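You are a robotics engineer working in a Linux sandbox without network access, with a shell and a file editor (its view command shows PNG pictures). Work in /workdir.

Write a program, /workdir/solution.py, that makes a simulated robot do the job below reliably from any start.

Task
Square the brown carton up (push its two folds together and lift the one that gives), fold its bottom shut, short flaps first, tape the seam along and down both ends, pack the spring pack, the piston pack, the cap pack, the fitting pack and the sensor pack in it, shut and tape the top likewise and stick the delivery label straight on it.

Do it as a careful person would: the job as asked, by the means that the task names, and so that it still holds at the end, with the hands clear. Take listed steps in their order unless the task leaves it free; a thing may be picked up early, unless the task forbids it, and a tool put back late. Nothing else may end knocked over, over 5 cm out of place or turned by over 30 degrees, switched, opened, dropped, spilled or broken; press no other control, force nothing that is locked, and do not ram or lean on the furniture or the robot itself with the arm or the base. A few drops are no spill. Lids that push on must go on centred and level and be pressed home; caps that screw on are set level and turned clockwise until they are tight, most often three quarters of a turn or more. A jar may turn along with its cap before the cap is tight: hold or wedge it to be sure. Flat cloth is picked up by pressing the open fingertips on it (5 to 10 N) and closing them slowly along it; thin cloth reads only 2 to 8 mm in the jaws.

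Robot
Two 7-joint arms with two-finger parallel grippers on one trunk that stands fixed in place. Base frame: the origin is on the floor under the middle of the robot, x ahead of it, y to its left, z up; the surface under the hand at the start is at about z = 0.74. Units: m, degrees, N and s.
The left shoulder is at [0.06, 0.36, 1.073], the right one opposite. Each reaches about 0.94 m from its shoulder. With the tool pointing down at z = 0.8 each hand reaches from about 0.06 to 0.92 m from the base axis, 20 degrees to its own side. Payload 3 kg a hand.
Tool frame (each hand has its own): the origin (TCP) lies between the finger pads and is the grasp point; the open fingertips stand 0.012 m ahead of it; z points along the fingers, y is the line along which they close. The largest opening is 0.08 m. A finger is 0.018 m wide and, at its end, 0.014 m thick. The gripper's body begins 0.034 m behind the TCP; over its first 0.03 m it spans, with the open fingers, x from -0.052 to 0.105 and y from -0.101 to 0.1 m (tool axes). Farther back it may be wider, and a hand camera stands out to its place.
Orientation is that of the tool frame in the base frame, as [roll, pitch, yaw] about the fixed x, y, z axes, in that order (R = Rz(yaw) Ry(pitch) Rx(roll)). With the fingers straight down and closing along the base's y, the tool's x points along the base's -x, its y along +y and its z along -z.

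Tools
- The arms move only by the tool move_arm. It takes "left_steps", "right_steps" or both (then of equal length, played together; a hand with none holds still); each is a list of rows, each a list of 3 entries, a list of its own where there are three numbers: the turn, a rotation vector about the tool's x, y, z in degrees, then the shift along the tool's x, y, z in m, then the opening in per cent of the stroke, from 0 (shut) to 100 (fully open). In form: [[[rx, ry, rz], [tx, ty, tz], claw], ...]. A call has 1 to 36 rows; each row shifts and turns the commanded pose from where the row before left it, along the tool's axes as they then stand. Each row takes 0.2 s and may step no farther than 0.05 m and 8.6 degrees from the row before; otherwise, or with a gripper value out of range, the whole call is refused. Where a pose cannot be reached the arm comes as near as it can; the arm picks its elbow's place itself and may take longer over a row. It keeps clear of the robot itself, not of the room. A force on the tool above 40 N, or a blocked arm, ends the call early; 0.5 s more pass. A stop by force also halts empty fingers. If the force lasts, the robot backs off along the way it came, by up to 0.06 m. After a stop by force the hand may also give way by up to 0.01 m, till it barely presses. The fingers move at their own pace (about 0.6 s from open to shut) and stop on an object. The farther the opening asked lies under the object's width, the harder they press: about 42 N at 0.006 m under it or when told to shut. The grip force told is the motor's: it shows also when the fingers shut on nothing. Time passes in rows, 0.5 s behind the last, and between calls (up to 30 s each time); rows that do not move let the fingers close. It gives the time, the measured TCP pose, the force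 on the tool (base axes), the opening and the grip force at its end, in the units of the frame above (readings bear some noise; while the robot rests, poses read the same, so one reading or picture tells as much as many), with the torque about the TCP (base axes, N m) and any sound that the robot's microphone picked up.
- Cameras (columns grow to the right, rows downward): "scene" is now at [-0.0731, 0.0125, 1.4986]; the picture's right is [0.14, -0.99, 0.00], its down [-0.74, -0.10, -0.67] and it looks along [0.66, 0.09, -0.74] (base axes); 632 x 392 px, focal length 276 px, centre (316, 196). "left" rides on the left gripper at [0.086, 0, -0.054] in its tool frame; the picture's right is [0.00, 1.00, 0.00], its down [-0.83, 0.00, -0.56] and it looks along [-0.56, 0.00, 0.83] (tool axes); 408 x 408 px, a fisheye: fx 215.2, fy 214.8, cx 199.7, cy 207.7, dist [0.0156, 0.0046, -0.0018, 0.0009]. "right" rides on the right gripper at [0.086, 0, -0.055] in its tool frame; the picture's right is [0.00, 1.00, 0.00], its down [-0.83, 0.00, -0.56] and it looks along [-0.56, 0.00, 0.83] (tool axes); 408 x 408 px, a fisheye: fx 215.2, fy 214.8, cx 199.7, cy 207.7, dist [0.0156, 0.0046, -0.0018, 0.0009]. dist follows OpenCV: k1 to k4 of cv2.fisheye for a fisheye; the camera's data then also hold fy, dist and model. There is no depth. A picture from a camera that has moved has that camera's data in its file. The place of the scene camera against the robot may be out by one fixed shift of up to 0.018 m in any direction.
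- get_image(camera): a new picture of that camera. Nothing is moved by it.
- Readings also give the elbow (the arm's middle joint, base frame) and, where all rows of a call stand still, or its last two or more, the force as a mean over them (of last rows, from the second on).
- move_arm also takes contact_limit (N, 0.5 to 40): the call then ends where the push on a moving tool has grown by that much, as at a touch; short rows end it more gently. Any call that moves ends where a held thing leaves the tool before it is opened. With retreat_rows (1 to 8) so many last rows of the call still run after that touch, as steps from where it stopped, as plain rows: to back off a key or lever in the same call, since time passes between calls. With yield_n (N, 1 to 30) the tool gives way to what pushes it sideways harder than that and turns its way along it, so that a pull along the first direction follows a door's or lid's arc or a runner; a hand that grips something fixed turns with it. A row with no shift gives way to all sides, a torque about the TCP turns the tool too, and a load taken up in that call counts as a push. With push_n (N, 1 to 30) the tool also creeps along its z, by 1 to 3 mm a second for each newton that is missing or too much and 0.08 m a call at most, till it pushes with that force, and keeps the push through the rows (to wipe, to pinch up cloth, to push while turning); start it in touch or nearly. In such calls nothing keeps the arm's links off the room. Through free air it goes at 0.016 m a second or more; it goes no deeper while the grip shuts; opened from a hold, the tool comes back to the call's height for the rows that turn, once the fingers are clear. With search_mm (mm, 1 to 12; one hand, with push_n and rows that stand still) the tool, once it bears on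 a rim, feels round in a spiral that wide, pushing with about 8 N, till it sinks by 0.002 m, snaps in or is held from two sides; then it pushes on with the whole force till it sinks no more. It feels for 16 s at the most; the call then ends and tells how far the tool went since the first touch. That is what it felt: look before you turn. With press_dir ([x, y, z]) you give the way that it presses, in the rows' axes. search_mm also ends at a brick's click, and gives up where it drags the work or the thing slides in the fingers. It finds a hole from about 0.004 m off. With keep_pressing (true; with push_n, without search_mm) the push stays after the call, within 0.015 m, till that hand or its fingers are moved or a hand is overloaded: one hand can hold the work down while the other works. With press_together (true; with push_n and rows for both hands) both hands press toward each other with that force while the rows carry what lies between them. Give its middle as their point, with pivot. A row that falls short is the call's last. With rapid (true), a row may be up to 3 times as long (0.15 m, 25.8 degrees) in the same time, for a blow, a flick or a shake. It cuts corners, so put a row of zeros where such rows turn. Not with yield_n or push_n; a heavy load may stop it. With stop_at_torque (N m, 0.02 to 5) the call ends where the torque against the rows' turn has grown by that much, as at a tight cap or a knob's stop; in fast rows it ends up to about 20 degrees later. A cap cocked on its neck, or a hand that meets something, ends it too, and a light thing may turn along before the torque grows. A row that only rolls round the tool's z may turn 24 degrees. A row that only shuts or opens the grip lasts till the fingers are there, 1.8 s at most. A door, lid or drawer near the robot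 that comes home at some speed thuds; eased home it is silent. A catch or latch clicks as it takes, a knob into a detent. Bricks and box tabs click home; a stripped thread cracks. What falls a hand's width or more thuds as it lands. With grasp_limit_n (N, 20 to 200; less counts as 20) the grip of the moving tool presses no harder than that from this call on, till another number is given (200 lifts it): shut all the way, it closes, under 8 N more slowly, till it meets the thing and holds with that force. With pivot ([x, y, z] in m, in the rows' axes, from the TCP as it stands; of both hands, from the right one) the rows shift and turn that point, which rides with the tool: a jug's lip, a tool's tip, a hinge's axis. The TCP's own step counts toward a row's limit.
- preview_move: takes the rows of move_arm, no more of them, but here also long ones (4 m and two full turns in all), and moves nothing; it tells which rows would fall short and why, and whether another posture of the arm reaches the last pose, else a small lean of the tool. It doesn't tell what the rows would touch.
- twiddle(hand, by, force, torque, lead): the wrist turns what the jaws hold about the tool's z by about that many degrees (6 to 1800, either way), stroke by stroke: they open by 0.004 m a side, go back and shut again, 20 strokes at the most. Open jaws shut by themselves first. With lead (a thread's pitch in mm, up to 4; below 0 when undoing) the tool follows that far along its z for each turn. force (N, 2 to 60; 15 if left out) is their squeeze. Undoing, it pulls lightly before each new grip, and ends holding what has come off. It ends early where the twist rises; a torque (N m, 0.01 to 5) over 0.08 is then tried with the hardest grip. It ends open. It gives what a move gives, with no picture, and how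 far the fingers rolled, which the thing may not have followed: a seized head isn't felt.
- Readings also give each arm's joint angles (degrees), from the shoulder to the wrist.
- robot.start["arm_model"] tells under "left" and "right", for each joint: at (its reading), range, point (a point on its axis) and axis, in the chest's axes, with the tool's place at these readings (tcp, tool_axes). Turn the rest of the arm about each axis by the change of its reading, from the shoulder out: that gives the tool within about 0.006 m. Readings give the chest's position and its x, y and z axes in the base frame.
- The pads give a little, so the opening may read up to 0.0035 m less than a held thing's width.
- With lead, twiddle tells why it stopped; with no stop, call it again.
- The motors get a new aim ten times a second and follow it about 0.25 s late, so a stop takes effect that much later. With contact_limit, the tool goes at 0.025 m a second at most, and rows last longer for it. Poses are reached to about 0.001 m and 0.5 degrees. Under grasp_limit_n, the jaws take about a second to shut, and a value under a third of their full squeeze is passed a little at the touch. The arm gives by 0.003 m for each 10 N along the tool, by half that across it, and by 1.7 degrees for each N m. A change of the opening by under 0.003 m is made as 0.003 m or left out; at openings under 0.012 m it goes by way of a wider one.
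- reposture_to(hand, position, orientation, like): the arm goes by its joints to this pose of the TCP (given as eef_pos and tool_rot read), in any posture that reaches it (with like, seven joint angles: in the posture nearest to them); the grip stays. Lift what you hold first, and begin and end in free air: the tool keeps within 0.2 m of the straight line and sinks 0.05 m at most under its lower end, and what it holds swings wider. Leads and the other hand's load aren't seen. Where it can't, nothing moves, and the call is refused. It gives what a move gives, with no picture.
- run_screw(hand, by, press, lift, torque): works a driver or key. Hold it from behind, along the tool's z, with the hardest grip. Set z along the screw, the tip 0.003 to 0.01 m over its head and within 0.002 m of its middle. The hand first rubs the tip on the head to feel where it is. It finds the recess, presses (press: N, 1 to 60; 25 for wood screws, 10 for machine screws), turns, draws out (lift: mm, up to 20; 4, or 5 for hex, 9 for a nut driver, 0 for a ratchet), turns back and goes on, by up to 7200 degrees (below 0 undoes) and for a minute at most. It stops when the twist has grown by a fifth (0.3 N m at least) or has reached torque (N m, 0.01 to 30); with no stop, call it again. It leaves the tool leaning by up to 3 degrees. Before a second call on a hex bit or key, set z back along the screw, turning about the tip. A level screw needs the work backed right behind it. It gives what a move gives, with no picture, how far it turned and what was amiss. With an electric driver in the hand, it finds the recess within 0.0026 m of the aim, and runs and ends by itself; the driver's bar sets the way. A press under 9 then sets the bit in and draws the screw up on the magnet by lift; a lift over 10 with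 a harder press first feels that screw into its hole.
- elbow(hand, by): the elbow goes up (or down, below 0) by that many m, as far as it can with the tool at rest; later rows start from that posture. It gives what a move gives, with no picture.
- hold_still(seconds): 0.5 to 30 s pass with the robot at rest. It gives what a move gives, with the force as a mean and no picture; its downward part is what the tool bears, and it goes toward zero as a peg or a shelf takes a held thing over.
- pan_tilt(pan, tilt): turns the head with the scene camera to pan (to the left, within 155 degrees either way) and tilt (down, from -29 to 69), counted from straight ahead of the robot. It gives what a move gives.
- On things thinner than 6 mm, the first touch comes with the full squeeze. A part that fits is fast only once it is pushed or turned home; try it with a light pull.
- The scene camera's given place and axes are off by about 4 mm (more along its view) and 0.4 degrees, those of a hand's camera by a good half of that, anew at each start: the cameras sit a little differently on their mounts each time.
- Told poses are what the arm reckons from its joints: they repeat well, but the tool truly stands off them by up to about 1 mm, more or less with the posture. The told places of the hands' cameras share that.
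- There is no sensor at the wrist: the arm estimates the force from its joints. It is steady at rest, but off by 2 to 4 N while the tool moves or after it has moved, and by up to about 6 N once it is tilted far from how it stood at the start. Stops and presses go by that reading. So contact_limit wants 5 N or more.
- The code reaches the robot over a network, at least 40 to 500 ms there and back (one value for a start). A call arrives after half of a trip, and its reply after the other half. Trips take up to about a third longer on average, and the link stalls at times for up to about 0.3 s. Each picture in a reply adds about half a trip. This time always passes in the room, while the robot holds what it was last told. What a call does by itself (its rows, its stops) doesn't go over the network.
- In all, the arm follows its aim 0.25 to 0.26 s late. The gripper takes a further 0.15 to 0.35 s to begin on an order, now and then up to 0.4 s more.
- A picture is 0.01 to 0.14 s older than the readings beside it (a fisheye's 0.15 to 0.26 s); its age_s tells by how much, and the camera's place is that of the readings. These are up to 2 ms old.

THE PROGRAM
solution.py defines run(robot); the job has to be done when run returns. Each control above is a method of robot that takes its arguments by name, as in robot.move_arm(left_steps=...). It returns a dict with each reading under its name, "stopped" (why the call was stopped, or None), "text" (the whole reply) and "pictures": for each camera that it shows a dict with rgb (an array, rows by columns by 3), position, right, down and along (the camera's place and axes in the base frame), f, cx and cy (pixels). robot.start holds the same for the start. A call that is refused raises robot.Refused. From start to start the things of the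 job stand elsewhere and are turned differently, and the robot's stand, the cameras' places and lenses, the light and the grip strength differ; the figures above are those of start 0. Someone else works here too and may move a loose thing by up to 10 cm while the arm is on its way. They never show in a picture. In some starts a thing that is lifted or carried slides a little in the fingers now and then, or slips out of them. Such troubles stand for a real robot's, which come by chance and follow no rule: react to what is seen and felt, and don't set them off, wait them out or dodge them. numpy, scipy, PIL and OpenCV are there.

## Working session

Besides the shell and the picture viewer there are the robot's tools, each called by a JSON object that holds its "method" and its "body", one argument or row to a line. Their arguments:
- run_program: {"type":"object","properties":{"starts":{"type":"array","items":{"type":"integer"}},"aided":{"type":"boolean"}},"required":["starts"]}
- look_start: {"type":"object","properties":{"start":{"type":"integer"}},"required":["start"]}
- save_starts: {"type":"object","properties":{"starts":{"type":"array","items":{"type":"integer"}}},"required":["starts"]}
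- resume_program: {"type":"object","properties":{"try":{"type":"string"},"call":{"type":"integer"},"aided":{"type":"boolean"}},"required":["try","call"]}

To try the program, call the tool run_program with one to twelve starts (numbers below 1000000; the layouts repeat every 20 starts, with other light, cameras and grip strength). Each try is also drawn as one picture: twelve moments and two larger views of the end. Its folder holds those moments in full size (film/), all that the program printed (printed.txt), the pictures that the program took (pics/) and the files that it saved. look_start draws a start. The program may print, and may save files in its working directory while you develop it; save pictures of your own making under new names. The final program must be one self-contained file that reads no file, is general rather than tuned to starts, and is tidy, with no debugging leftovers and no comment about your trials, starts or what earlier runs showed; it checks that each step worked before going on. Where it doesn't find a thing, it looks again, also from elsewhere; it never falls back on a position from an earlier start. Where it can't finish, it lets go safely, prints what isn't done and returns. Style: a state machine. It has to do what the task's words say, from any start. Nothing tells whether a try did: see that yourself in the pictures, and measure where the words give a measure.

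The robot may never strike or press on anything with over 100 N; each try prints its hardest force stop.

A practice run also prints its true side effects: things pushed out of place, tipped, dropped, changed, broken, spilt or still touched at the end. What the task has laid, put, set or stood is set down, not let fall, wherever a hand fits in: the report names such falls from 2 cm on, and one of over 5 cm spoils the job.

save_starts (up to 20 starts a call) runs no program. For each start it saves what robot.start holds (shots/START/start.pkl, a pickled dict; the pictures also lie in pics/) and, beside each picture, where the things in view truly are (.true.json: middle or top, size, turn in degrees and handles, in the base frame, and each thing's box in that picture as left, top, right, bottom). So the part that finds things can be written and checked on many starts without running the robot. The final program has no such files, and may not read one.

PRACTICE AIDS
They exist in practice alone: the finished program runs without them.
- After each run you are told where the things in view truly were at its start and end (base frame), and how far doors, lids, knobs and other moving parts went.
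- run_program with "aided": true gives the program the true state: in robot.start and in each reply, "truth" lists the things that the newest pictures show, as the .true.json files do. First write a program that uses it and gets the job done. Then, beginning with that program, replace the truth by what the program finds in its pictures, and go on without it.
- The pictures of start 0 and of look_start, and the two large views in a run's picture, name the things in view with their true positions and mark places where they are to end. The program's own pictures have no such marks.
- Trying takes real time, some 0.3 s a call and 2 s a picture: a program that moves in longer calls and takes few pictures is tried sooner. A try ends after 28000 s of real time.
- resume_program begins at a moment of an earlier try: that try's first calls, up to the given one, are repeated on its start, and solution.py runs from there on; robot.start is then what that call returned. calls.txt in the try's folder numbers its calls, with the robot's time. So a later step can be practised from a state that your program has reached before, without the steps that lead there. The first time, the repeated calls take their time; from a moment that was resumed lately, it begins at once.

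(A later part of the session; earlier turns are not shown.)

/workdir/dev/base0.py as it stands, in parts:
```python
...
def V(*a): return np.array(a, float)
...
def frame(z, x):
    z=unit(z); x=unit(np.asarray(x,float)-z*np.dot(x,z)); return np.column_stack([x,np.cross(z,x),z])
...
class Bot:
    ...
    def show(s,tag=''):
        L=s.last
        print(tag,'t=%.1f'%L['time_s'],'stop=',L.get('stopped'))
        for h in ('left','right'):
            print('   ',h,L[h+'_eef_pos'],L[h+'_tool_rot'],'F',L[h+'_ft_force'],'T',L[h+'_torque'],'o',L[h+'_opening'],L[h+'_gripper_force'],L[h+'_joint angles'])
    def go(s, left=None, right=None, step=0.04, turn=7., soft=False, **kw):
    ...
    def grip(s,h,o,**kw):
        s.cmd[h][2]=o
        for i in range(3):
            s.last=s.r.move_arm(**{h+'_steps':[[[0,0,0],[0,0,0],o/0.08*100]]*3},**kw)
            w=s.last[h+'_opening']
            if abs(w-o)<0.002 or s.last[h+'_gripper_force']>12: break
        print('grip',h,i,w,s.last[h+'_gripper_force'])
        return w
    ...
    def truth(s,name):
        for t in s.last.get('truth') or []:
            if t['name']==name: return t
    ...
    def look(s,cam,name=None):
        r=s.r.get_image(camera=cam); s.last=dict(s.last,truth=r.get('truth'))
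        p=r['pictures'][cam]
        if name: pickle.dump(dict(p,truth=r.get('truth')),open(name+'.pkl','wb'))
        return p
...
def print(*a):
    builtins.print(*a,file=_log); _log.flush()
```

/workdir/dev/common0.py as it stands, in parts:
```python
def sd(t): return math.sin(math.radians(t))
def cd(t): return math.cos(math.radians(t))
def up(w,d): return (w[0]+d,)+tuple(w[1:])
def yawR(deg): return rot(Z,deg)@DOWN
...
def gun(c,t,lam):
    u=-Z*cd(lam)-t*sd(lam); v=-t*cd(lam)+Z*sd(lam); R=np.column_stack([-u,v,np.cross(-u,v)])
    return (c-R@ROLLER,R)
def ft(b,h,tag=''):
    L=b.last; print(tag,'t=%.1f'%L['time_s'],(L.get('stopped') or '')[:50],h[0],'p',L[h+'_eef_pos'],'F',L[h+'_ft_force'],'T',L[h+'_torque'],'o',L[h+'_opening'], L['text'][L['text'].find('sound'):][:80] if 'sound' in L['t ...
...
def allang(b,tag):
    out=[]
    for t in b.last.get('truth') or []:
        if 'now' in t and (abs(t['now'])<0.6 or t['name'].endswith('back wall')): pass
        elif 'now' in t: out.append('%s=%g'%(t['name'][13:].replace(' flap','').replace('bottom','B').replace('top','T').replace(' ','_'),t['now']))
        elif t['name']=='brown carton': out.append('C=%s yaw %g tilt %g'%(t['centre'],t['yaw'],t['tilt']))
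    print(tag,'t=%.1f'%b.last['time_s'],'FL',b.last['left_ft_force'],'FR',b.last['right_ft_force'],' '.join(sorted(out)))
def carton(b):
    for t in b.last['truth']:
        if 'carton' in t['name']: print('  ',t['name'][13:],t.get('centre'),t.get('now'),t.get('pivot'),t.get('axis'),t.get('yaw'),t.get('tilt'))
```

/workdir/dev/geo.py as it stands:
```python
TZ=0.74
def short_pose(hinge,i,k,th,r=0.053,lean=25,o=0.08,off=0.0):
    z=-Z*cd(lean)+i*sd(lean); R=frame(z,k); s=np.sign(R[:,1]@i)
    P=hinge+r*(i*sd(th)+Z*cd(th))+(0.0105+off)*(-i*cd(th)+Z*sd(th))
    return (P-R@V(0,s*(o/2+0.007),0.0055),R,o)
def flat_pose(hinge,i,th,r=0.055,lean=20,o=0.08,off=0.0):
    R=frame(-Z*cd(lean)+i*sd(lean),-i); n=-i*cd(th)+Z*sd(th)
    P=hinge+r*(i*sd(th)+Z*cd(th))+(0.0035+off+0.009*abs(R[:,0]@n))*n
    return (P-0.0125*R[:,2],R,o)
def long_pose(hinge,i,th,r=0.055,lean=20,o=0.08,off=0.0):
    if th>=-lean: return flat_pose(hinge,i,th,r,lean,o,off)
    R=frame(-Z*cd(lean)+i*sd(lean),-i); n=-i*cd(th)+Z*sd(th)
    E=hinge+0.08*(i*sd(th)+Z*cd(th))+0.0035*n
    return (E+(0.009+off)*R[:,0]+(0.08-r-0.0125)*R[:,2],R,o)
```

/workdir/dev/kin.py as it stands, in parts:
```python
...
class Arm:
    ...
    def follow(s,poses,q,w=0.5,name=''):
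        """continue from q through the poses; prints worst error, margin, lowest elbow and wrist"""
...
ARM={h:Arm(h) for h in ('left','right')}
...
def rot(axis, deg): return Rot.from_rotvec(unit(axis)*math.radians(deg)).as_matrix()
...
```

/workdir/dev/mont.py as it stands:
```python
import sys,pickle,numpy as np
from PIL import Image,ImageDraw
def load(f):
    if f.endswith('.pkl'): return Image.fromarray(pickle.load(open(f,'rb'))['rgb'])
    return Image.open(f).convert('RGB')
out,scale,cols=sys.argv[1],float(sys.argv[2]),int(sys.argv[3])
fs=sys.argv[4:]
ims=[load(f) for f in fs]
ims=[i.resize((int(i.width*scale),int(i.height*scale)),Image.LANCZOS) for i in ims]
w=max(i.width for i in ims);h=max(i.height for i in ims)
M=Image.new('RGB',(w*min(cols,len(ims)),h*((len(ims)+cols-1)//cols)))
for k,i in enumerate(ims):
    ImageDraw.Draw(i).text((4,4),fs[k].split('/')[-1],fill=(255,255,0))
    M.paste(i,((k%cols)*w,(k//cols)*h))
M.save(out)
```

```bash
cd /workdir; cat > dev/ex11.py <<'E'
def main(robot):
    b=Bot(robot)
    C=V(0.6125,-0.133,0.922); a=V(cd(4),sd(4),0); w=V(-sd(4),cd(4),0)
    RH=frame(-Z*cd(45)+w*sd(45),w)
    def H(dz,back=0.0): return (C-0.022*w+dz*Z-RH@V(-0.019,0,-0.034)-back*RH[:,2],RH,0.0)
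    def F(th,off=0.0,r=0.048): return long_pose(C+0.08*w-0.045*a,-w,th,r=r,lean=50,off=off)
    def G(th,off=0.0,r=0.048): return long_pose(C-0.08*w+0.045*a,w,th,r=r,lean=50,off=off)
    b.go(right=[(V(0.6,-0.35,1.12),yawR(0),0.0),(V(0.6,-0.25,1.12),yawR(-60)),H(0.12)],left=[(V(0.55,0.2,1.05),yawR(-80)),up(F(-46,0.03),0.03*w+0.04*Z),F(-46,0.02)])
    b.go(right=H(0.07)); b.look('scene','s0'); allang(b,'above')
    for dz in (0.05,0.04,0.03,0.02,0.01,0.004,0.0):
        b.go(right=H(dz),step=0.006); allang(b,'H %g'%dz)
    b.look('scene','s1'); b.show()
    t0=-46
    for t in (-10,10,25,40,55):
        b.go(left=[F(x) for x in np.linspace(t0,t,5)[1:]],step=0.012); allang(b,'F %d'%t); t0=t
    b.look('scene','s2')
    b.go(right=H(0.0,0.09),step=0.02); allang(b,'H out')
    for t in (70,85,90):
        b.go(left=[F(x) for x in np.linspace(t0,t,3)[1:]],step=0.012); allang(b,'F %d'%t); t0=t
    b.look('scene','s3')
    # right long flap, camera up
    def G(th,off=0.0,r=0.05):
        n=-w*cd(th)+Z*sd(th); R=frame(-Z*cd(50)+w*sd(50),w)
        P=C-0.08*w+0.045*a+r*(w*sd(th)+Z*cd(th))+(0.0035+off+0.009*abs(R[:,0]@n))*n
        return (P-0.0125*R[:,2],R,0.08)
    b.go(right=[up(H(0.0,0.09),-0.12*w+0.02*Z),up(G(-46,0.03),-0.05*w+0.03*Z),G(-46,0.02)]); b.look('scene','s4'); allang(b,'G beside')
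    t0=-46
    for t in (-10,25,55,75,90):
        b.go(right=[G(x) for x in np.linspace(t0,t,5)[1:]],step=0.012); allang(b,'G %d'%t); t0=t
    b.look('scene','s5'); b.show()
    b.go(left=[F(x) for x in (80,70,60,50,40)]+[F(30,0.02),up(F(30,0.02),0.1*w+0.05*Z)],right=[G(x) for x in (80,70,60,50,40)]+[G(30,0.02),up(G(30,0.02),-0.1*w+0.05*Z)],step=0.02)
    b.look('scene','s6'); allang(b,'free'); carton(b)
E
cat dev/base0.py dev/common0.py dev/geo.py dev/ex11.py > solution.py
```

```text
(no output)
```

{"method": "resume_program", "body": {
  "try": "025_start13",
  "call": 95,
  "aided": true
}}

```text
start 13: the program ran to its end; ended at 222 s after 32 calls; force stops 0; side effects: none; picture: runs/027_start13/film.png
truly, at the start (base frame, m): brown carton middle [0.536, -0.172, 0.742], turned -85.0 degrees; spring pack middle [0.488, 0.286, 0.756], turned 34.0 degrees; brown carton inside top [0.492, -0.176, 0.823], turned -85.0 degrees; piston pack middle [0.543, 0.091, 0.755], turned 63.0 degrees; cap pack middle [0.629, 0.245, 0.761], turned 54.0 degrees; fitting pack middle [0.634, 0.141, 0.755], turned 30.0 degrees; sensor pack middle [0.735, 0.003, 0.758], turned -82.0 degrees; delivery label middle [0.75, 0.157, 0.815], turned -95.0 degrees; brown carton left wall middle [0.532, -0.132, 0.748], turned to 2.0 degrees (shut 90.0, open 0.0); brown carton left bottom flap middle [0.445, -0.141, 0.748], turned to 0.0 degrees (shut 90.0, open 0.0); brown carton front bottom flap middle [0.445, -0.181, 0.742], turned to 0.0 degrees (shut 90.0, open 0.0); brown carton left top flap middle [0.62, -0.124, 0.748], turned to 0.0 degrees (shut 90.0, open 0.0); brown carton back wall middle [0.552, -0.331, 0.751], turned to 178.0 degrees (shut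 90.0, open 0.0); brown carton back bottom flap middle [0.461, -0.34, 0.751], turned to 0.0 degrees (shut 90.0, open 0.0); brown carton front top flap middle [0.627, -0.163, 0.742], turned to 0.0 degrees (shut 90.0, open 0.0); label feeder middle [0.775, 0.155, 0.777], turned -95.0 degrees
truly, at the end (base frame, m): brown carton middle [0.622, -0.222, 0.871], turned 6.0 degrees; spring pack middle [0.488, 0.286, 0.756], turned 34.0 degrees; brown carton inside top [0.614, -0.14, 0.916], turned 6.0 degrees; piston pack middle [0.58, 0.36, 0.755], turned 0.0 degrees; cap pack middle [0.629, 0.245, 0.761], turned 54.0 degrees; fitting pack middle [0.634, 0.141, 0.755], turned 30.0 degrees; sensor pack middle [0.735, 0.003, 0.758], turned -82.0 degrees; delivery label middle [0.75, 0.157, 0.815], turned -95.0 degrees; brown carton front bottom flap middle [0.62, -0.197, 0.954], turned to 38.5 degrees (shut 90.0, open 0.0); brown carton back bottom flap middle [0.609, -0.085, 0.953], turned to 40.1 degrees (shut 90.0, open 0.0); brown carton back wall middle [0.606, -0.059, 0.871], turned to 90.1 degrees (shut 90.0, open 0.0); brown carton right bottom flap middle [0.695, -0.132, 0.921], turned to 86.2 degrees (shut 90.0, open 0.0); brown carton left bottom flap middle [0.533, -0.148, 0.921], turned to 86.1 degrees (shut 90.0, open 0.0); brown carton right wall middle [0.736, -0.128, 0.871], turned to 89.9 degrees (shut 90.0, open 0.0); brown carton left wall middle [0.493, -0.152, 0.871], turned to 89.9 degrees (shut 90.0, open 0.0); brown carton front top flap middle [0.622, -0.221, 0.78], turned to 0.7 degrees (shut 90.0, open 0.0)
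truly, parts that move: brown carton left wall turns from 90 (shut) to 0 (open) degrees: 2 at the start, 2 to 90.1 on the way, 89.9 at the end; brown carton left bottom flap turns from 90 (shut) to 0 (open) degrees: 0 at the start, 0 to 89.3 on the way, 86.1 at the end; brown carton front bottom flap turns from 90 (shut) to 0 (open) degrees: 0 at the start, -45.4 to 83.7 on the way, 38.5 at the end; brown carton left top flap turns from 90 (shut) to 0 (open) degrees: 0 at the start, 0 to 0 on the way, 0 at the end; brown carton back wall turns from 90 (shut) to 0 (open) degrees: 178 at the start, 90 to 178 on the way, 90.1 at the end; brown carton back bottom flap turns from 90 (shut) to 0 (open) degrees: 0 at the start, -45.7 to 82.3 on the way, 40.1 at the end; brown carton front top flap turns from 90 (shut) to 0 (open) degrees: 0 at the start, 0 to 1.4 on the way, 0.7 at the end; brown carton right bottom flap turns from 90 (shut) to 0 (open) degrees: 45.3 at the start, 45.3 to 89.3 on the way, 86.2 at the end
```

```bash
cd /workdir; d=$(./last); echo $d; cat $d/log.txt | cut -c1-260; python3 dev/mont.py v/a.png 0.8 3 $d/s[0-6].pkl
```

```text
/workdir/runs/027_start13
above t=188.7 FL [1.6, 0.9, 0.4] FR [1.7, -1.4, 0.7] C=[0.613, -0.215, 0.871] yaw 4 tilt 90 back_B=-45.7 front_B=-45.4 left_B=51.8 left_wall=86.5 right_B=45.3 right_wall=86.5
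H 0.05 t=190.2 FL [1.6, 1.3, 0.6] FR [1.2, -0.2, -0.2] C=[0.614, -0.216, 0.871] yaw 4 tilt 90 back_B=-45.7 front_B=-45.4 left_B=51.8 left_wall=86.1 right_B=45.9 right_wall=86.1
H 0.04 t=191.3 FL [1.6, 1.0, 0.7] FR [0.3, 0.9, 4.2] C=[0.619, -0.22, 0.871] yaw 6 tilt 90 back_B=-45.7 front_B=-45.3 left_B=55 left_wall=84.6 right_B=54.9 right_wall=84.6
H 0.03 t=192.3 FL [1.6, 1.0, 0.8] FR [1.5, -1.3, 4.0] C=[0.619, -0.22, 0.871] yaw 6 tilt 90 back_B=-45.7 front_B=-45.3 left_B=62.9 left_wall=84.5 right_B=62.8 right_wall=84.5
H 0.02 t=193.3 FL [1.5, 1.0, 0.7] FR [1.3, -1.3, 3.0] C=[0.619, -0.22, 0.871] yaw 6 tilt 90 back_B=-45.7 front_B=-45.3 left_B=70.3 left_wall=84.5 right_B=70.3 right_wall=84.5
H 0.01 t=194.3 FL [1.5, 1.0, 0.7] FR [0.1, -0.1, 4.3] C=[0.619, -0.219, 0.871] yaw 6 tilt 90 back_B=-45.7 front_B=-45.3 left_B=77.8 left_wall=84.5 right_B=77.7 right_wall=84.5
H 0.004 t=195.3 FL [1.6, 1.1, 0.8] FR [0.9, 0.1, 5.0] C=[0.619, -0.219, 0.871] yaw 6 tilt 90 back_B=-45.7 front_B=-45.3 left_B=81.5 left_wall=84.5 right_B=81.5 right_wall=84.5
H 0 t=196.2 FL [1.6, 1.0, 0.8] FR [1.6, 1.1, 11.1] C=[0.619, -0.22, 0.871] yaw 6 tilt 90 back_B=-45.7 front_B=-45.3 left_B=81.8 left_wall=84.6 right_B=81.6 right_wall=84.6
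 t=196.2 stop= None
    left [0.5566, 0.0103, 0.9397] [-179.6, 50.1, 94.1] F [1.6, 1.0, 0.8] T [-0.02, 0.1, -0.2] o 0.08 0.0 [-18.9, 24.0, 51.3, 125.8, 66.4, 26.1, -118.9]
    right [0.6105, -0.1177, 0.9174] [179.8, -44.4, 94.1] F [1.6, 1.1, 11.1] T [-0.66, -0.13, 0.38] o 0.0 17.2 [-4.7, 22.2, 21.0, 119.3, 55.0, 45.5, 58.4]
F -10 t=198.2 FL [1.2, 4.9, 0.1] FR [0.2, -2.1, 7.6] C=[0.621, -0.219, 0.871] yaw 6 tilt 90 back_B=-16.3 front_B=-45.3 left_B=83.6 left_wall=86.7 right_B=83 right_wall=86.7
F 10 t=199.6 FL [0.2, 4.9, 1.5] FR [0.2, -2.0, 5.8] C=[0.621, -0.22, 0.871] yaw 6 tilt 90 back_B=3.9 front_B=-45.3 left_B=84 left_wall=87.9 right_B=83.7 right_wall=87.9
F 25 t=201.0 FL [0.4, 4.7, 2.6] FR [0.4, -1.1, 3.9] C=[0.622, -0.221, 0.871] yaw 6 tilt 90 back_B=17.5 front_B=-45.3 left_B=84.6 left_wall=88.9 right_B=84.6 right_wall=88.9
F 40 t=202.4 FL [-0.5, 4.2, 4.3] FR [1.3, -0.4, 2.5] C=[0.622, -0.223, 0.871] yaw 5 tilt 90 back_B=30.7 front_B=-45.3 left_B=85.1 left_wall=89.8 right_B=85.2 right_wall=89.8
F 55 t=203.9 FL [1.4, 3.6, 9.2] FR [0.7, 0.2, 0.4] C=[0.622, -0.225, 0.871] yaw 5 tilt 90 back_B=39.2 back_T=-0.9 front_B=-45.3 left_B=86 left_wall=89.9 right_B=86.1 right_wall=89.9
H out t=205.7 FL [1.7, 3.6, 8.5] FR [1.6, -1.0, -0.9] C=[0.622, -0.225, 0.871] yaw 5 tilt 90 back_B=39.6 back_T=-0.9 front_B=-45.3 left_B=86.1 left_wall=89.9 right_B=86.2 right_wall=89.9
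F 70 t=206.7 FL [0.9, 3.2, 10.0] FR [1.4, -1.2, -1.2] C=[0.623, -0.226, 0.871] yaw 5 tilt 90 back_B=51.7 back_T=-2 front_B=-45.3 left_B=87.2 left_wall=89.9 right_B=87.3 right_wall=89.9
F 85 t=207.7 FL [2.8, 1.6, 10.5] FR [0.9, -1.2, -1.6] C=[0.622, -0.224, 0.871] yaw 5 tilt 90 back_B=73.3 back_T=-0.6 front_B=-45.3 left_B=88.7 left_wall=89.9 right_B=88.7 right_wall=89.9
F 90 t=208.7 FL [3.9, 1.2, 9.4] FR [0.9, -1.2, -1.6] C=[0.622, -0.224, 0.871] yaw 5 tilt 90 back_B=79.4 back_T=-0.6 front_B=-45.3 left_B=89.1 left_wall=89.9 right_B=89.1 right_wall=89.9
G beside t=211.1 FL [3.6, 1.1, 7.9] FR [0.5, -1.5, -0.5] C=[0.622, -0.224, 0.871] yaw 5 tilt 90 back_B=80.5 front_B=-45.4 left_B=89.1 left_wall=89.9 right_B=89.1 right_wall=89.9
G -10 t=213.1 FL [2.7, 3.4, 7.8] FR [0.5, -2.9, -1.5] C=[0.622, -0.224, 0.871] yaw 5 tilt 90 back_B=80.9 left_B=89.2 left_wall=89.9 right_B=89.2 right_wall=89.9
G 25 t=214.5 FL [2.4, 4.1, 7.8] FR [1.4, -5.4, -2.0] C=[0.622, -0.223, 0.871] yaw 5 tilt 90 back_B=81.2 front_B=31.3 left_B=89.2 left_wall=89.9 right_B=89.2 right_wall=89.9
G 55 t=215.9 FL [1.4, 6.3, 6.8] FR [2.2, -6.2, 1.6] C=[0.622, -0.221, 0.871] yaw 5 tilt 90 back_B=82 back_T=1.4 front_B=54.5 left_B=89.2 left_wall=90 right_B=89.2 right_wall=90
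G 75 t=217.4 FL [1.5, 5.7, 7.1] FR [0.5, -4.5, 3.0] C=[0.622, -0.221, 0.871] yaw 5 tilt 90 back_B=82.3 back_T=1.8 front_B=71.2 left_B=89.3 left_wall=90 right_B=89.2 right_wall=90.1
G 90 t=218.8 FL [2.4, 5.1, 6.3] FR [-0.7, -3.4, 6.0] C=[0.622, -0.221, 0.871] yaw 5 tilt 90 back_B=82.3 back_T=1.8 front_B=83.7 left_B=89.3 left_wall=90 right_B=89.3 right_wall=90.1
 t=218.8 stop= None
    left [0.5641, -0.0936, 0.9433] [179.8, 50.1, 94.0] F [2.4, 5.1, 6.3] T [0.14, 0.19, -0.21] o 0.08 0.1 [-4.4, 33.3, 48.5, 114.7, 58.5, 16.7, -107.5]
    right [0.6595, -0.1704, 0.9442] [-179.8, -49.9, 94.0] F [-0.7, -3.4, 6.0] T [-0.51, -0.17, 0.36] o 0.08 0.1 [-8.6, 25.8, 16.8, 109.8, 53.6, 57.4, 57.3]
free t=222.2 FL [2.5, 0.4, 0.0] FR [1.6, 0.5, -1.2] C=[0.622, -0.222, 0.871] yaw 6 tilt 90 back_B=40.1 front_B=38.5 front_T=0.7 left_B=86.1 left_wall=89.9 right_B=86.2 right_wall=89.9
    [0.622, -0.222, 0.871] None None None 6.0 90
   inside None None None None 6.0 None
   front bottom flap [0.62, -0.197, 0.954] 38.5 [0.622, -0.222, 0.922] [-1.0, -0.1, 0.0] None None
   back bottom flap [0.609, -0.085, 0.953] 40.1 [0.606, -0.059, 0.922] [1.0, 0.1, 0.0] None None
   back wall [0.606, -0.059, 0.871] 90.1 [0.726, -0.049, 0.871] [0.0, 0.0, 1.0] None None
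   right bottom flap [0.695, -0.132, 0.921] 86.2 [0.736, -0.129, 0.918] [0.09, -1.0, 0.0] None None
   left bottom flap [0.533, -0.148, 0.921] 86.1 [0.493, -0.152, 0.918] [-0.09, 1.0, 0.0] None None
   right wall [0.736, -0.128, 0.871] 89.9 [0.741, -0.208, 0.871] [0.0, 0.0, 1.0] None None
   left wall [0.493, -0.152, 0.871] 89.9 [0.487, -0.072, 0.871] [0.0, 0.0, 1.0] None None
   front top flap [0.622, -0.221, 0.78] 0.7 [0.622, -0.222, 0.821] [1.0, 0.1, 0.0] None None
real 87.38538908958435
```

View /workdir/v/a.png

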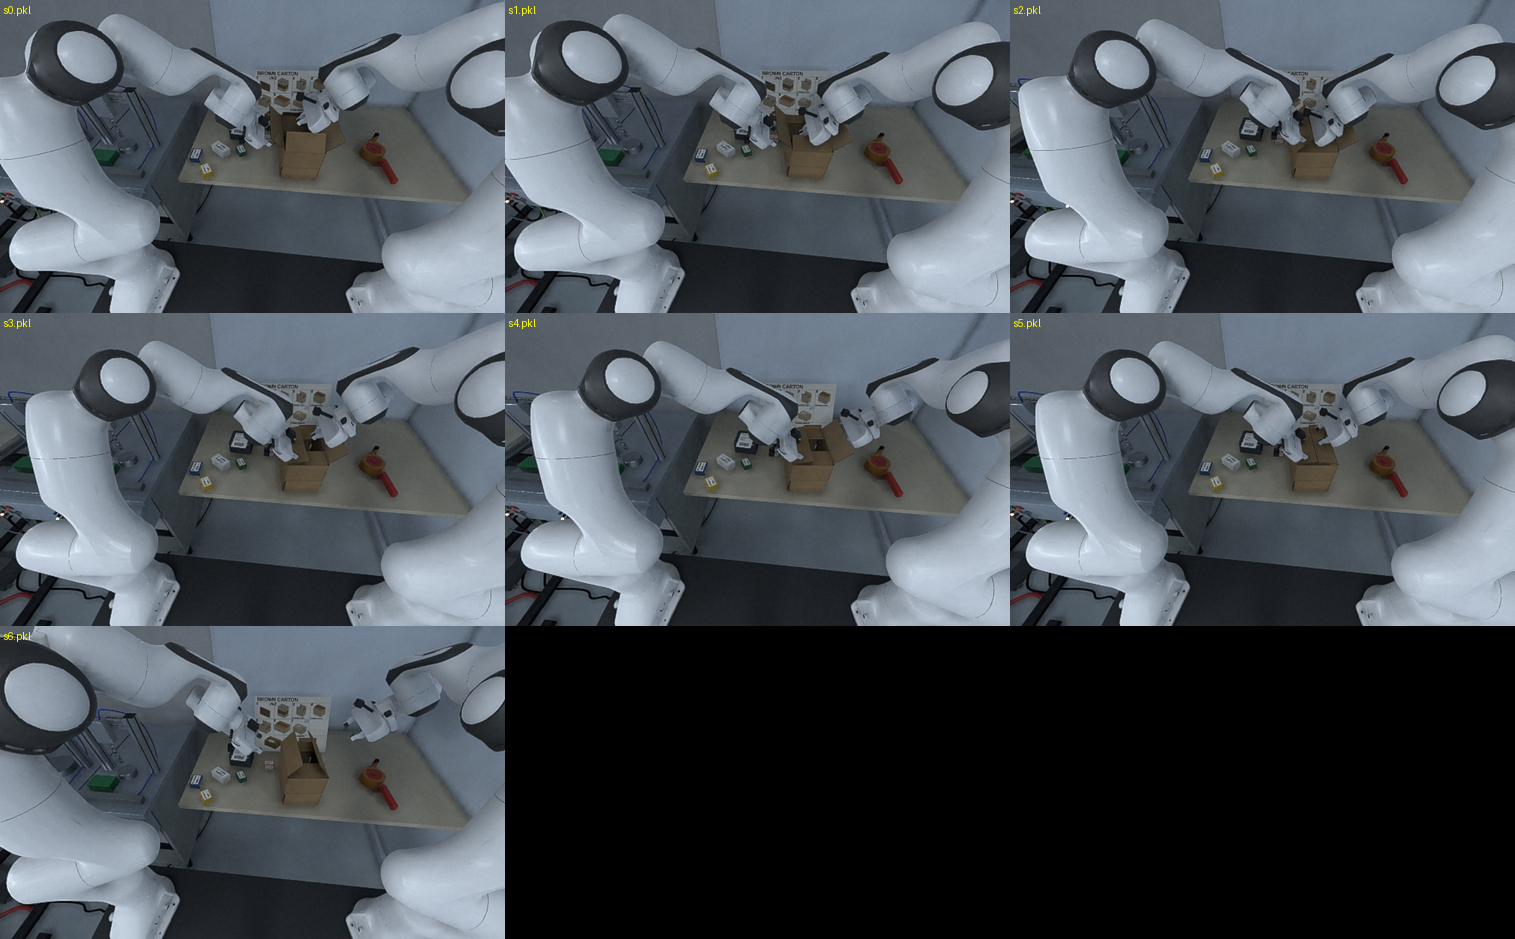

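```bash
cd /workdir
tail -3 runs/027_start13/calls.txt
cat > dev/ex12.py <<'E'
def main(robot):
    b=Bot(robot)
    C=V(0.6145,-0.140,0.9255); a=V(cd(5.6),sd(5.6),0); w=V(-sd(5.6),cd(5.6),0)
    RL=frame(-Z*cd(25)+a*sd(25),-a)
    def K(dz,o,s=-0.085): return (C+s*a+dz*Z-RL@V(0.009,0,0.0125),RL,o)
    u=V(cd(5),sd(5),0); g=V(0.644,-0.528,0.767)-0.037*u-0.016*np.cross(Z,u); R=frame(-Z,-u)
    b.go(left=[(V(0.52,0.05,1.1),yawR(-40),0.08),K(0.10,0.08)],right=[(V(0.62,-0.42,1.05),yawR(-30),0.05),(g+0.15*Z,R,0.05)])
    b.go(right=[(g+0.03*Z,R),(g,R)]); b.grip('right',0,grasp_limit_n=200); ft(b,'right','gripped')
    b.go(right=(g+0.02*Z,R),step=0.005); b.go(right=(g+0.3*Z,R)); ft(b,'right','lifted')
    b.look('scene')
    for dz,o in ((0.055,0.08),(0.04,0.07),(0.025,0.06),(0.012,0.055),(0.004,0.055),(0,0.055),(-0.003,0.055)):
        b.go(left=K(dz,o),step=0.008); allang(b,'K %g'%dz)
    b.look('scene','s0'); b.look('left','s1')
    c=C+0.15*a-0.055*Z
    b.go(right=[gun(c-0.25*w+0.1*Z,-a,10),gun(c+0.1*Z,-a,10),gun(c,-a,10)]); b.show(); b.look('scene','s2'); allang(b,'ready'); print(b.truth('red tape gun'))
    b.look('left','s3')
E
cat dev/base0.py dev/common0.py dev/geo.py dev/ex12.py > solution.py
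```

```text
125 218.9 s get_image
126 222.2 s move_arm
127 222.3 s get_image
```

{"method": "resume_program", "body": {
  "try": "027_start13",
  "call": 127,
  "aided": true
}}

```text
start 13: the program ran to its end; ended at 246 s after 18 calls; force stops 0; side effects: sp carton back bottom is still touched; sp carton front bottom is still touched; sp gun is still touched; picture: runs/028_start13/film.png
truly, at the start (base frame, m): brown carton middle [0.536, -0.172, 0.742], turned -85.0 degrees; spring pack middle [0.488, 0.286, 0.756], turned 34.0 degrees; brown carton inside top [0.492, -0.176, 0.823], turned -85.0 degrees; piston pack middle [0.543, 0.091, 0.755], turned 63.0 degrees; cap pack middle [0.629, 0.245, 0.761], turned 54.0 degrees; fitting pack middle [0.634, 0.141, 0.755], turned 30.0 degrees; sensor pack middle [0.735, 0.003, 0.758], turned -82.0 degrees; delivery label middle [0.75, 0.157, 0.815], turned -95.0 degrees; brown carton left wall middle [0.532, -0.132, 0.748], turned to 2.0 degrees (shut 90.0, open 0.0); brown carton left bottom flap middle [0.445, -0.141, 0.748], turned to 0.0 degrees (shut 90.0, open 0.0); brown carton front bottom flap middle [0.445, -0.181, 0.742], turned to 0.0 degrees (shut 90.0, open 0.0); brown carton left top flap middle [0.62, -0.124, 0.748], turned to 0.0 degrees (shut 90.0, open 0.0); brown carton back wall middle [0.552, -0.331, 0.751], turned to 178.0 degrees (shut 90.0, open 0.0); brown carton back bottom flap middle [0.461, -0.34, 0.751], turned to 0.0 degrees (shut 90.0, open 0.0); brown carton front top flap middle [0.627, -0.163, 0.742], turned to 0.0 degrees (shut 90.0, open 0.0); label feeder middle [0.775, 0.155, 0.777], turned -95.0 degrees
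truly, at the end (base frame, m): brown carton middle [0.622, -0.222, 0.871], turned 6.0 degrees; spring pack middle [0.488, 0.286, 0.756], turned 34.0 degrees; brown carton inside top [0.614, -0.141, 0.916], turned 6.0 degrees; piston pack middle [0.58, 0.36, 0.755], turned 0.0 degrees; cap pack middle [0.629, 0.245, 0.761], turned 54.0 degrees; fitting pack middle [0.634, 0.141, 0.755], turned 30.0 degrees; delivery label middle [0.75, 0.157, 0.815], turned -95.0 degrees; brown carton left bottom flap middle [0.534, -0.148, 0.919], turned to 89.5 degrees (shut 90.0, open 0.0); red tape gun middle [0.745, -0.439, 1.094], turned -8.0 degrees; brown carton left wall middle [0.493, -0.152, 0.871], turned to 89.9 degrees (shut 90.0, open 0.0); brown carton front bottom flap middle [0.618, -0.182, 0.924], turned to 87.3 degrees (shut 90.0, open 0.0); brown carton back bottom flap middle [0.61, -0.1, 0.924], turned to 87.2 degrees (shut 90.0, open 0.0); brown carton back wall middle [0.606, -0.059, 0.871], turned to 90.1 degrees (shut 90.0, open 0.0); brown carton left top flap middle [0.493, -0.152, 0.784], turned to 0.0 degrees (shut 90.0, open 0.0); brown carton back top flap middle [0.607, -0.06, 0.78], turned to 0.9 degrees (shut 90.0, open 0.0); label feeder middle [0.775, 0.155, 0.777], turned -95.0 degrees
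truly, parts that move: brown carton left wall turns from 90 (shut) to 0 (open) degrees: 2 at the start, 2 to 90.1 on the way, 89.9 at the end; brown carton left bottom flap turns from 90 (shut) to 0 (open) degrees: 0 at the start, 0 to 89.5 on the way, 89.5 at the end; brown carton front bottom flap turns from 90 (shut) to 0 (open) degrees: 0 at the start, -45.4 to 87.3 on the way, 87.3 at the end; brown carton left top flap turns from 90 (shut) to 0 (open) degrees: 0 at the start, 0 to 0 on the way, 0 at the end; brown carton back wall turns from 90 (shut) to 0 (open) degrees: 178 at the start, 90 to 178 on the way, 90.1 at the end; brown carton back bottom flap turns from 90 (shut) to 0 (open) degrees: 0 at the start, -45.7 to 87.2 on the way, 87.2 at the end; brown carton front top flap turns from 90 (shut) to 0 (open) degrees: 0 at the start, 0 to 1.4 on the way, 1.1 at the end; brown carton right bottom flap turns from 90 (shut) to 0 (open) degrees: 45.3 at the start, 45.3 to 89.5 on the way, 89.5 at the end
```

```bash
cd /workdir; d=$(./last); echo $d; cat $d/log.txt | cut -c1-260; tail -2 $d/calls.txt; python3 dev/mont.py v/a.png 1 2 $d/s[0-6].pkl
```

```text
/workdir/runs/028_start13
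grip right 0 0.0221 22.3
gripped t=229.8  r p [0.6079, -0.547, 0.7681] F [0.6, -0.9, -0.8] T [-0.08, -0.12, -0.06] o 0.0221 
lifted t=233.9  r p [0.6079, -0.5473, 1.0671] F [1.8, -0.1, -5.6] T [-0.26, 0.32, 0.04] o 0.0221 
K 0.055 t=235.9 FL [0.7, 0.9, 0.3] FR [-0.3, -0.7, -5.9] C=[0.622, -0.222, 0.871] yaw 6 tilt 90 back_B=40.1 front_B=38.5 left_B=86.1 left_wall=89.9 right_B=86.2
K 0.04 t=237.4 FL [1.6, -0.2, 3.1] FR [0.3, -1.6, -5.7] C=[0.622, -0.222, 0.871] yaw 6 tilt 90 back_B=48.6 front_B=48.7 left_B=87 left_wall=89.9 right_B=87
K 0.025 t=238.4 FL [2.2, 0.2, 6.2] FR [-0.3, -1.4, -5.7] C=[0.622, -0.222, 0.871] yaw 6 tilt 90 back_B=61.6 front_B=61.2 left_B=88 left_wall=89.9 right_B=88
K 0.012 t=239.9 FL [0.8, 1.1, 8.6] FR [-0.2, -1.5, -6.0] C=[0.622, -0.222, 0.871] yaw 6 tilt 90 back_B=72.6 front_B=72.4 left_B=88.7 left_wall=89.9 right_B=88.7
K 0.004 t=240.9 FL [0.9, 2.1, 9.2] FR [-0.2, -1.4, -5.7] C=[0.622, -0.222, 0.871] yaw 6 tilt 90 back_B=79.6 front_B=79.5 left_B=89.1 left_wall=89.9 right_B=89.1
K 0 t=241.7 FL [1.8, 1.1, 9.5] FR [-0.2, -1.3, -5.6] C=[0.622, -0.222, 0.871] yaw 6 tilt 90 back_B=83.3 front_B=83.3 left_B=89.3 left_wall=89.9 right_B=89.3
K -0.003 t=242.5 FL [1.6, 0.6, 10.3] FR [-0.3, -1.4, -5.8] C=[0.622, -0.222, 0.871] yaw 6 tilt 90 back_B=86.2 front_B=86.1 left_B=89.5 left_wall=89.9 right_B=89.5
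OFF right 0.3339 49.2 time_s: 245.6 | left_eef_pos: [0.5327, -0.1487, 0.9413] | left_tool_rot: [179.9, 25.3, -174.7] | left_ft_force: [0.7, 0.7, 10.3] | left_torque: [0.05, 0.19, -0.24] | left_opening: 0.0547 | left_gripper_force: 0.0 | left_joint angles: [16.
 t=245.6 stop= None
    left [0.5327, -0.1487, 0.9413] [179.9, 25.3, -174.7] F [0.7, 0.7, 10.3] T [0.05, 0.19, -0.24] o 0.0547 0.0 [16.5, 35.0, 39.7, 100.7, -58.6, 50.7, 92.3]
    right [0.7113, -0.4464, 1.1165] [144.9, -43.7, 161.6] F [0.7, -0.3, -3.8] T [-0.44, 0.07, 0.34] o 0.0221 22.5 [-25.0, 57.2, 12.8, 31.2, 34.6, 126.0, 30.8]
ready t=245.6 FL [0.7, 0.7, 10.3] FR [0.7, -0.3, -3.8] C=[0.622, -0.222, 0.871] yaw 6 tilt 90 back_B=87.2 front_B=87.3 front_T=1.1 left_B=89.5 left_wall=89.9 right_B=89.5
{'name': 'red tape gun', 'centre': [0.745, -0.439, 1.094], 'size': [0.307, 0.125, 0.058], 'yaw': -8.0, 'tilt': 64, 'foot_top_z': [0.933, 1.254], 'handles': [[0.677, -0.442, 1.161]]}
real 60.73683023452759
144 245.7 s get_image
145 245.9 s get_image
```

View /workdir/v/a.png

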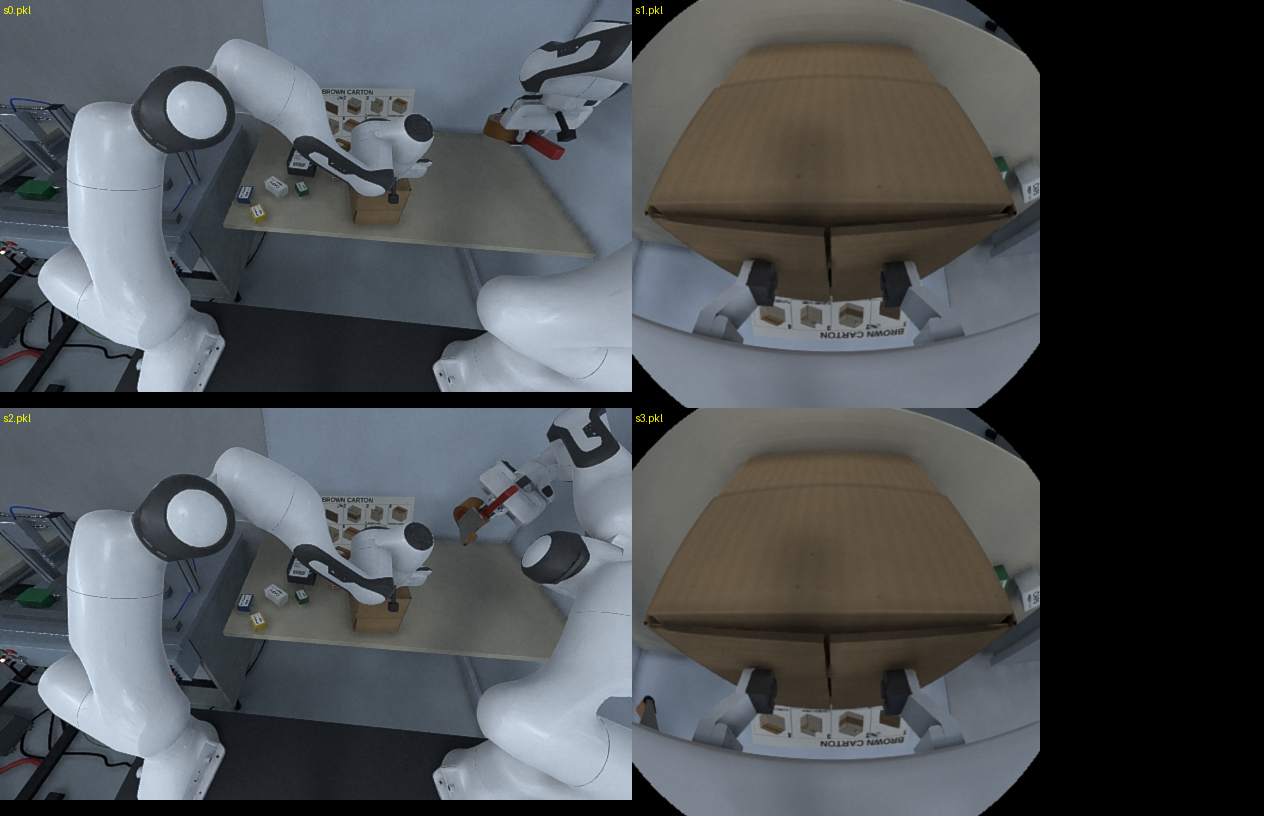

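```bash
cd /workdir; grep -h "^grip" runs/*/log.txt | sort | uniq -c; grep -l "^grip" runs/*/log.txt; grep -n "grasp_limit" runs/0*/solution.py | cut -c1-150; cat > /tmp/k2.py <<'E'
import sys; sys.path.insert(0,'dev')
from kin import *
DOWN=np.diag([-1.,1,-1])
def yawR(d): return rot(Z,d)@DOWN
ROLLER=V(-0.1795,-0.034,-0.002)
def gun(c,t,lam):
    u=-Z*cd(lam)-t*sd(lam); v=-t*cd(lam)+Z*sd(lam); R=np.column_stack([-u,v,np.cross(-u,v)])
    return (c-R@ROLLER,R)
A=ARM['right']
print(A.pt, A.tcp)
C=V(0.6145,-0.140,0.9255); a=V(cd(5.6),sd(5.6),0); w=V(-sd(5.6),cd(5.6),0)
u=V(cd(5),sd(5),0); g=V(0.644,-0.528,0.767)-0.037*u-0.016*np.cross(Z,u); R=frame(-Z,-u)
q=A.follow([(g+0.15*Z,R),(g,R),(g+0.2*Z,R)],A.q0,name='pick')[0]
c=C+0.15*a-0.055*Z
q=A.follow([gun(V(0.66,-0.36,0.88),-a,10)],q,name='turn')[0]
q=A.follow([gun(c-0.15*w+0.01*a,-a,10)],q,name='beside')[0]
q=A.follow([gun(c,-a,10)],q,name='far')[0]
q=A.follow([gun(c+0.07*Z,-a,10)],q,name='top')[0]
q=A.follow([gun(C-0.13*a,-a,50)],q,name='near')[0]
q=A.follow([gun(C-0.135*a-0.06*Z,-a,50)],q,name='down')[0]
E
python3 /tmp/k2.py
```

```text
      1 grip left 0 0.0032 22.5
      1 grip left 0 0.0403 0.1
      2 grip left 0 0.0499 22.4
      2 grip left 0 0.0797 0.1
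      1 grip right 0 0.0032 21.7
      1 grip right 0 0.0032 21.9
      1 grip right 0 0.0218 42.0
      1 grip right 0 0.0218 42.1
      1 grip right 0 0.0221 22.3
      1 grip t=5.3 stop= None
      1 grip t=86.7 FL [0.4, 1.2, 1.3] FR [0.7, -0.8, -0.9] C=[0.566, -0.161, 0.742] yaw -84 tilt 0 left_wall=74.2
      1 gripped t=229.8  r p [0.6079, -0.547, 0.7681] F [0.6, -0.9, -0.8] T [-0.08, -0.12, -0.06] o 0.0221 
      1 gripped t=6.1  r p [0.5587, -0.4972, 0.7722] F [-1.2, 0.5, 0.4] T [-0.06, -0.56, -0.03] o 0.0218 
      1 gripped t=6.1  r p [0.5591, -0.4965, 0.7666] F [-0.6, -0.1, 3.0] T [0.13, 0.17, 0.1] o 0.0218 
runs/007_start13/log.txt
runs/009_start13/log.txt
runs/010_start13/log.txt
runs/012_start0/log.txt
runs/013_start0/log.txt
runs/021_start13/log.txt
runs/023_start13/log.txt
runs/024_start13/log.txt
runs/028_start13/log.txt
runs/007_start13/solution.py:91:    b.go(left=(p,R,0.0),grasp_limit_n=25); b.show('grip')
runs/008_start13/solution.py:91:    b.go(left=(p,R,0.0),grasp_limit_n=25)
runs/009_start13/solution.py:102:    b.grip('left',0,grasp_limit_n=25)
runs/010_start13/solution.py:102:    b.grip('left',0,grasp_limit_n=25)
runs/011_start13/solution.py:102:    b.grip('left',0,grasp_limit_n=25)
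runs/021_start13/solution.py:153:    b.grip('left',0,grasp_limit_n=60); allang(b,'grip')
runs/023_start13/solution.py:152:    b.grip('right',0,grasp_limit_n=60)
runs/024_start13/solution.py:152:    b.grip('right',0,grasp_limit_n=60)
runs/028_start13/solution.py:154:    b.go(right=[(g+0.03*Z,R),(g,R)]); b.grip('right',0,grasp_limit_n=200); ft(b,'right','gripped')
[[ 0.06   -0.36    1.073 ]
 [ 0.06   -0.36    1.073 ]
 [ 0.023  -0.3696  1.3867]
 [ 0.1    -0.3415  1.3966]
 [ 0.4469 -0.2175  1.2605]
 [ 0.4469 -0.2175  1.2605]
 [ 0.5299 -0.188   1.1535]] [ 0.5299 -0.188   1.0535]
pick                         r err 0.0000 margin  41 elbow z 1.28 wrist z 0.97 q [ -5  13 -14 119   4  49 -27]
turn                         r err 0.0000 margin  60 elbow z 1.28 wrist z 1.12 q [-17  33  -4  95  75 112  38]
beside                       r err 0.0000 margin  45 elbow z 1.19 wrist z 1.09 q [-11  54   1  63  82 104  53]
far                          r err 0.0000 margin  48 elbow z 1.21 wrist z 1.10 q [-1 46  5 77 85 91 48]
top                          r err 0.0000 margin  56 elbow z 1.25 wrist z 1.13 q [-2 41  5 76 86 91 54]
near                         r err 0.0000 margin  13 elbow z 1.29 wrist z 1.14 q [ -6 -17   4 161  84  96 -14]
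down                         r err 0.0000 margin  13 elbow z 1.40 wrist z 1.09 q [ -6  -6   4 161  83  94 -25]
```

```bash
cd /workdir; tail -8 runs/028_start13/calls.txt; cat > dev/ex13.py <<'E'
def main(robot):
    b=Bot(robot); b.cmd['right'][2]=0; b.cmd['left'][2]=0.055
    C=V(0.6145,-0.1405,0.9255); a=V(cd(5.6),sd(5.6),0); w=V(-sd(5.6),cd(5.6),0)
    RL=frame(-Z*cd(25)+a*sd(25),-a)
    def K(dz,o,s=-0.085): return (C+s*a+dz*Z-RL@V(0.009,0,0.0125),RL,o)
    b.go(left=K(-0.008,0.055),step=0.004)
    c=C+0.15*a-0.055*Z
    p,R=b.cmd['right'][:2]
    b.go(right=[(p-0.08*Z,R),gun(V(0.66,-0.38,0.88),-a,5),gun(c-0.15*w+0.01*a,-a,5),gun(c,-a,5)]); b.show(); b.look('scene','s0'); allang(b,'ready'); print(b.truth('red tape gun'))
    b.look('right','s1')
    def G(s,dz,lam): return gun(C+s*a+dz*Z,-a,lam)
    for s in (0.140,0.135,0.130,0.125):
        b.go(right=G(s,-0.055,5),step=0.004); ft(b,'right','wall %g'%s)
    print(b.truth('red tape gun')); allang(b,'pressed')
    b.look('scene','s2')
    for dz in (-0.04,-0.02,-0.005):
        b.go(right=G(0.125,dz,5),step=0.006); ft(b,'right','up %g'%dz)
    b.look('scene','s3'); b.look('right','s4'); allang(b,'top'); print(b.last['text']); print([t for t in b.last['truth'] if 'tape' in t['name']])
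E
cat dev/base0.py dev/common0.py dev/geo.py dev/ex13.py > solution.py
```

```text
138 240.9 s move_arm
139 241.7 s move_arm
140 242.5 s move_arm
141 242.7 s get_image
142 242.8 s get_image
143 245.6 s move_arm
144 245.7 s get_image
145 245.9 s get_image
```

{"method": "resume_program", "body": {
  "try": "028_start13",
  "call": 142,
  "aided": true
}}

```text
start 13: the program ran to its end; ended at 260 s after 14 calls; force stops 0; side effects: sp carton back bottom is still touched; sp carton front bottom is still touched; sp gun is still touched; picture: runs/029_start13/film.png
truly, at the start (base frame, m): brown carton middle [0.536, -0.172, 0.742], turned -85.0 degrees; spring pack middle [0.488, 0.286, 0.756], turned 34.0 degrees; brown carton inside top [0.492, -0.176, 0.823], turned -85.0 degrees; piston pack middle [0.543, 0.091, 0.755], turned 63.0 degrees; cap pack middle [0.629, 0.245, 0.761], turned 54.0 degrees; fitting pack middle [0.634, 0.141, 0.755], turned 30.0 degrees; sensor pack middle [0.735, 0.003, 0.758], turned -82.0 degrees; delivery label middle [0.75, 0.157, 0.815], turned -95.0 degrees; brown carton left wall middle [0.532, -0.132, 0.748], turned to 2.0 degrees (shut 90.0, open 0.0); brown carton left bottom flap middle [0.445, -0.141, 0.748], turned to 0.0 degrees (shut 90.0, open 0.0); brown carton front bottom flap middle [0.445, -0.181, 0.742], turned to 0.0 degrees (shut 90.0, open 0.0); brown carton left top flap middle [0.62, -0.124, 0.748], turned to 0.0 degrees (shut 90.0, open 0.0); brown carton back wall middle [0.552, -0.331, 0.751], turned to 178.0 degrees (shut 90.0, open 0.0); brown carton back bottom flap middle [0.461, -0.34, 0.751], turned to 0.0 degrees (shut 90.0, open 0.0); brown carton front top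 flap middle [0.627, -0.163, 0.742], turned to 0.0 degrees (shut 90.0, open 0.0); label feeder middle [0.775, 0.155, 0.777], turned -95.0 degrees
truly, at the end (base frame, m): brown carton middle [0.622, -0.222, 0.871], turned 6.0 degrees; spring pack middle [0.488, 0.286, 0.756], turned 34.0 degrees; brown carton inside top [0.614, -0.141, 0.916], turned 6.0 degrees; piston pack middle [0.58, 0.36, 0.755], turned 0.0 degrees; cap pack middle [0.629, 0.245, 0.761], turned 54.0 degrees; fitting pack middle [0.634, 0.141, 0.755], turned 30.0 degrees; delivery label middle [0.75, 0.157, 0.815], turned -95.0 degrees; brown carton left bottom flap middle [0.533, -0.149, 0.918], turned to 90.0 degrees (shut 90.0, open 0.0); red tape gun middle [0.777, -0.112, 1.07], turned 73.0 degrees; brown carton left wall middle [0.493, -0.153, 0.871], turned to 89.9 degrees (shut 90.0, open 0.0); brown carton front bottom flap middle [0.618, -0.182, 0.922], turned to 90.3 degrees (shut 90.0, open 0.0); brown carton back bottom flap middle [0.61, -0.1, 0.922], turned to 90.3 degrees (shut 90.0, open 0.0); brown carton back wall middle [0.606, -0.059, 0.871], turned to 90.1 degrees (shut 90.0, open 0.0); brown carton left top flap middle [0.493, -0.153, 0.784], turned to 0.0 degrees (shut 90.0, open 0.0); brown carton right bottom flap middle [0.695, -0.133, 0.918], turned to 90.0 degrees (shut 90.0, open 0.0); brown carton back top flap middle [0.606, -0.06, 0.78], turned to 0.7 degrees (shut 90.0, open 0.0)
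truly, parts that move: brown carton left wall turns from 90 (shut) to 0 (open) degrees: 2 at the start, 2 to 89.9 on the way, 89.9 at the end; brown carton left bottom flap turns from 90 (shut) to 0 (open) degrees: 0 at the start, 0 to 90 on the way, 90 at the end; brown carton front bottom flap turns from 90 (shut) to 0 (open) degrees: 0 at the start, 0 to 90.3 on the way, 90.3 at the end; brown carton left top flap turns from 90 (shut) to 0 (open) degrees: 0 at the start, 0 to 0 on the way, 0 at the end; brown carton back wall turns from 90 (shut) to 0 (open) degrees: 178 at the start, 90.1 to 178 on the way, 90.1 at the end; brown carton back bottom flap turns from 90 (shut) to 0 (open) degrees: 0 at the start, 0 to 90.3 on the way, 90.3 at the end; brown carton front top flap turns from 90 (shut) to 0 (open) degrees: 0 at the start, 0 to 0.7 on the way, 0.7 at the end; brown carton right bottom flap turns from 90 (shut) to 0 (open) degrees: 86.2 at the start, 86.2 to 90 on the way, 90 at the end
```

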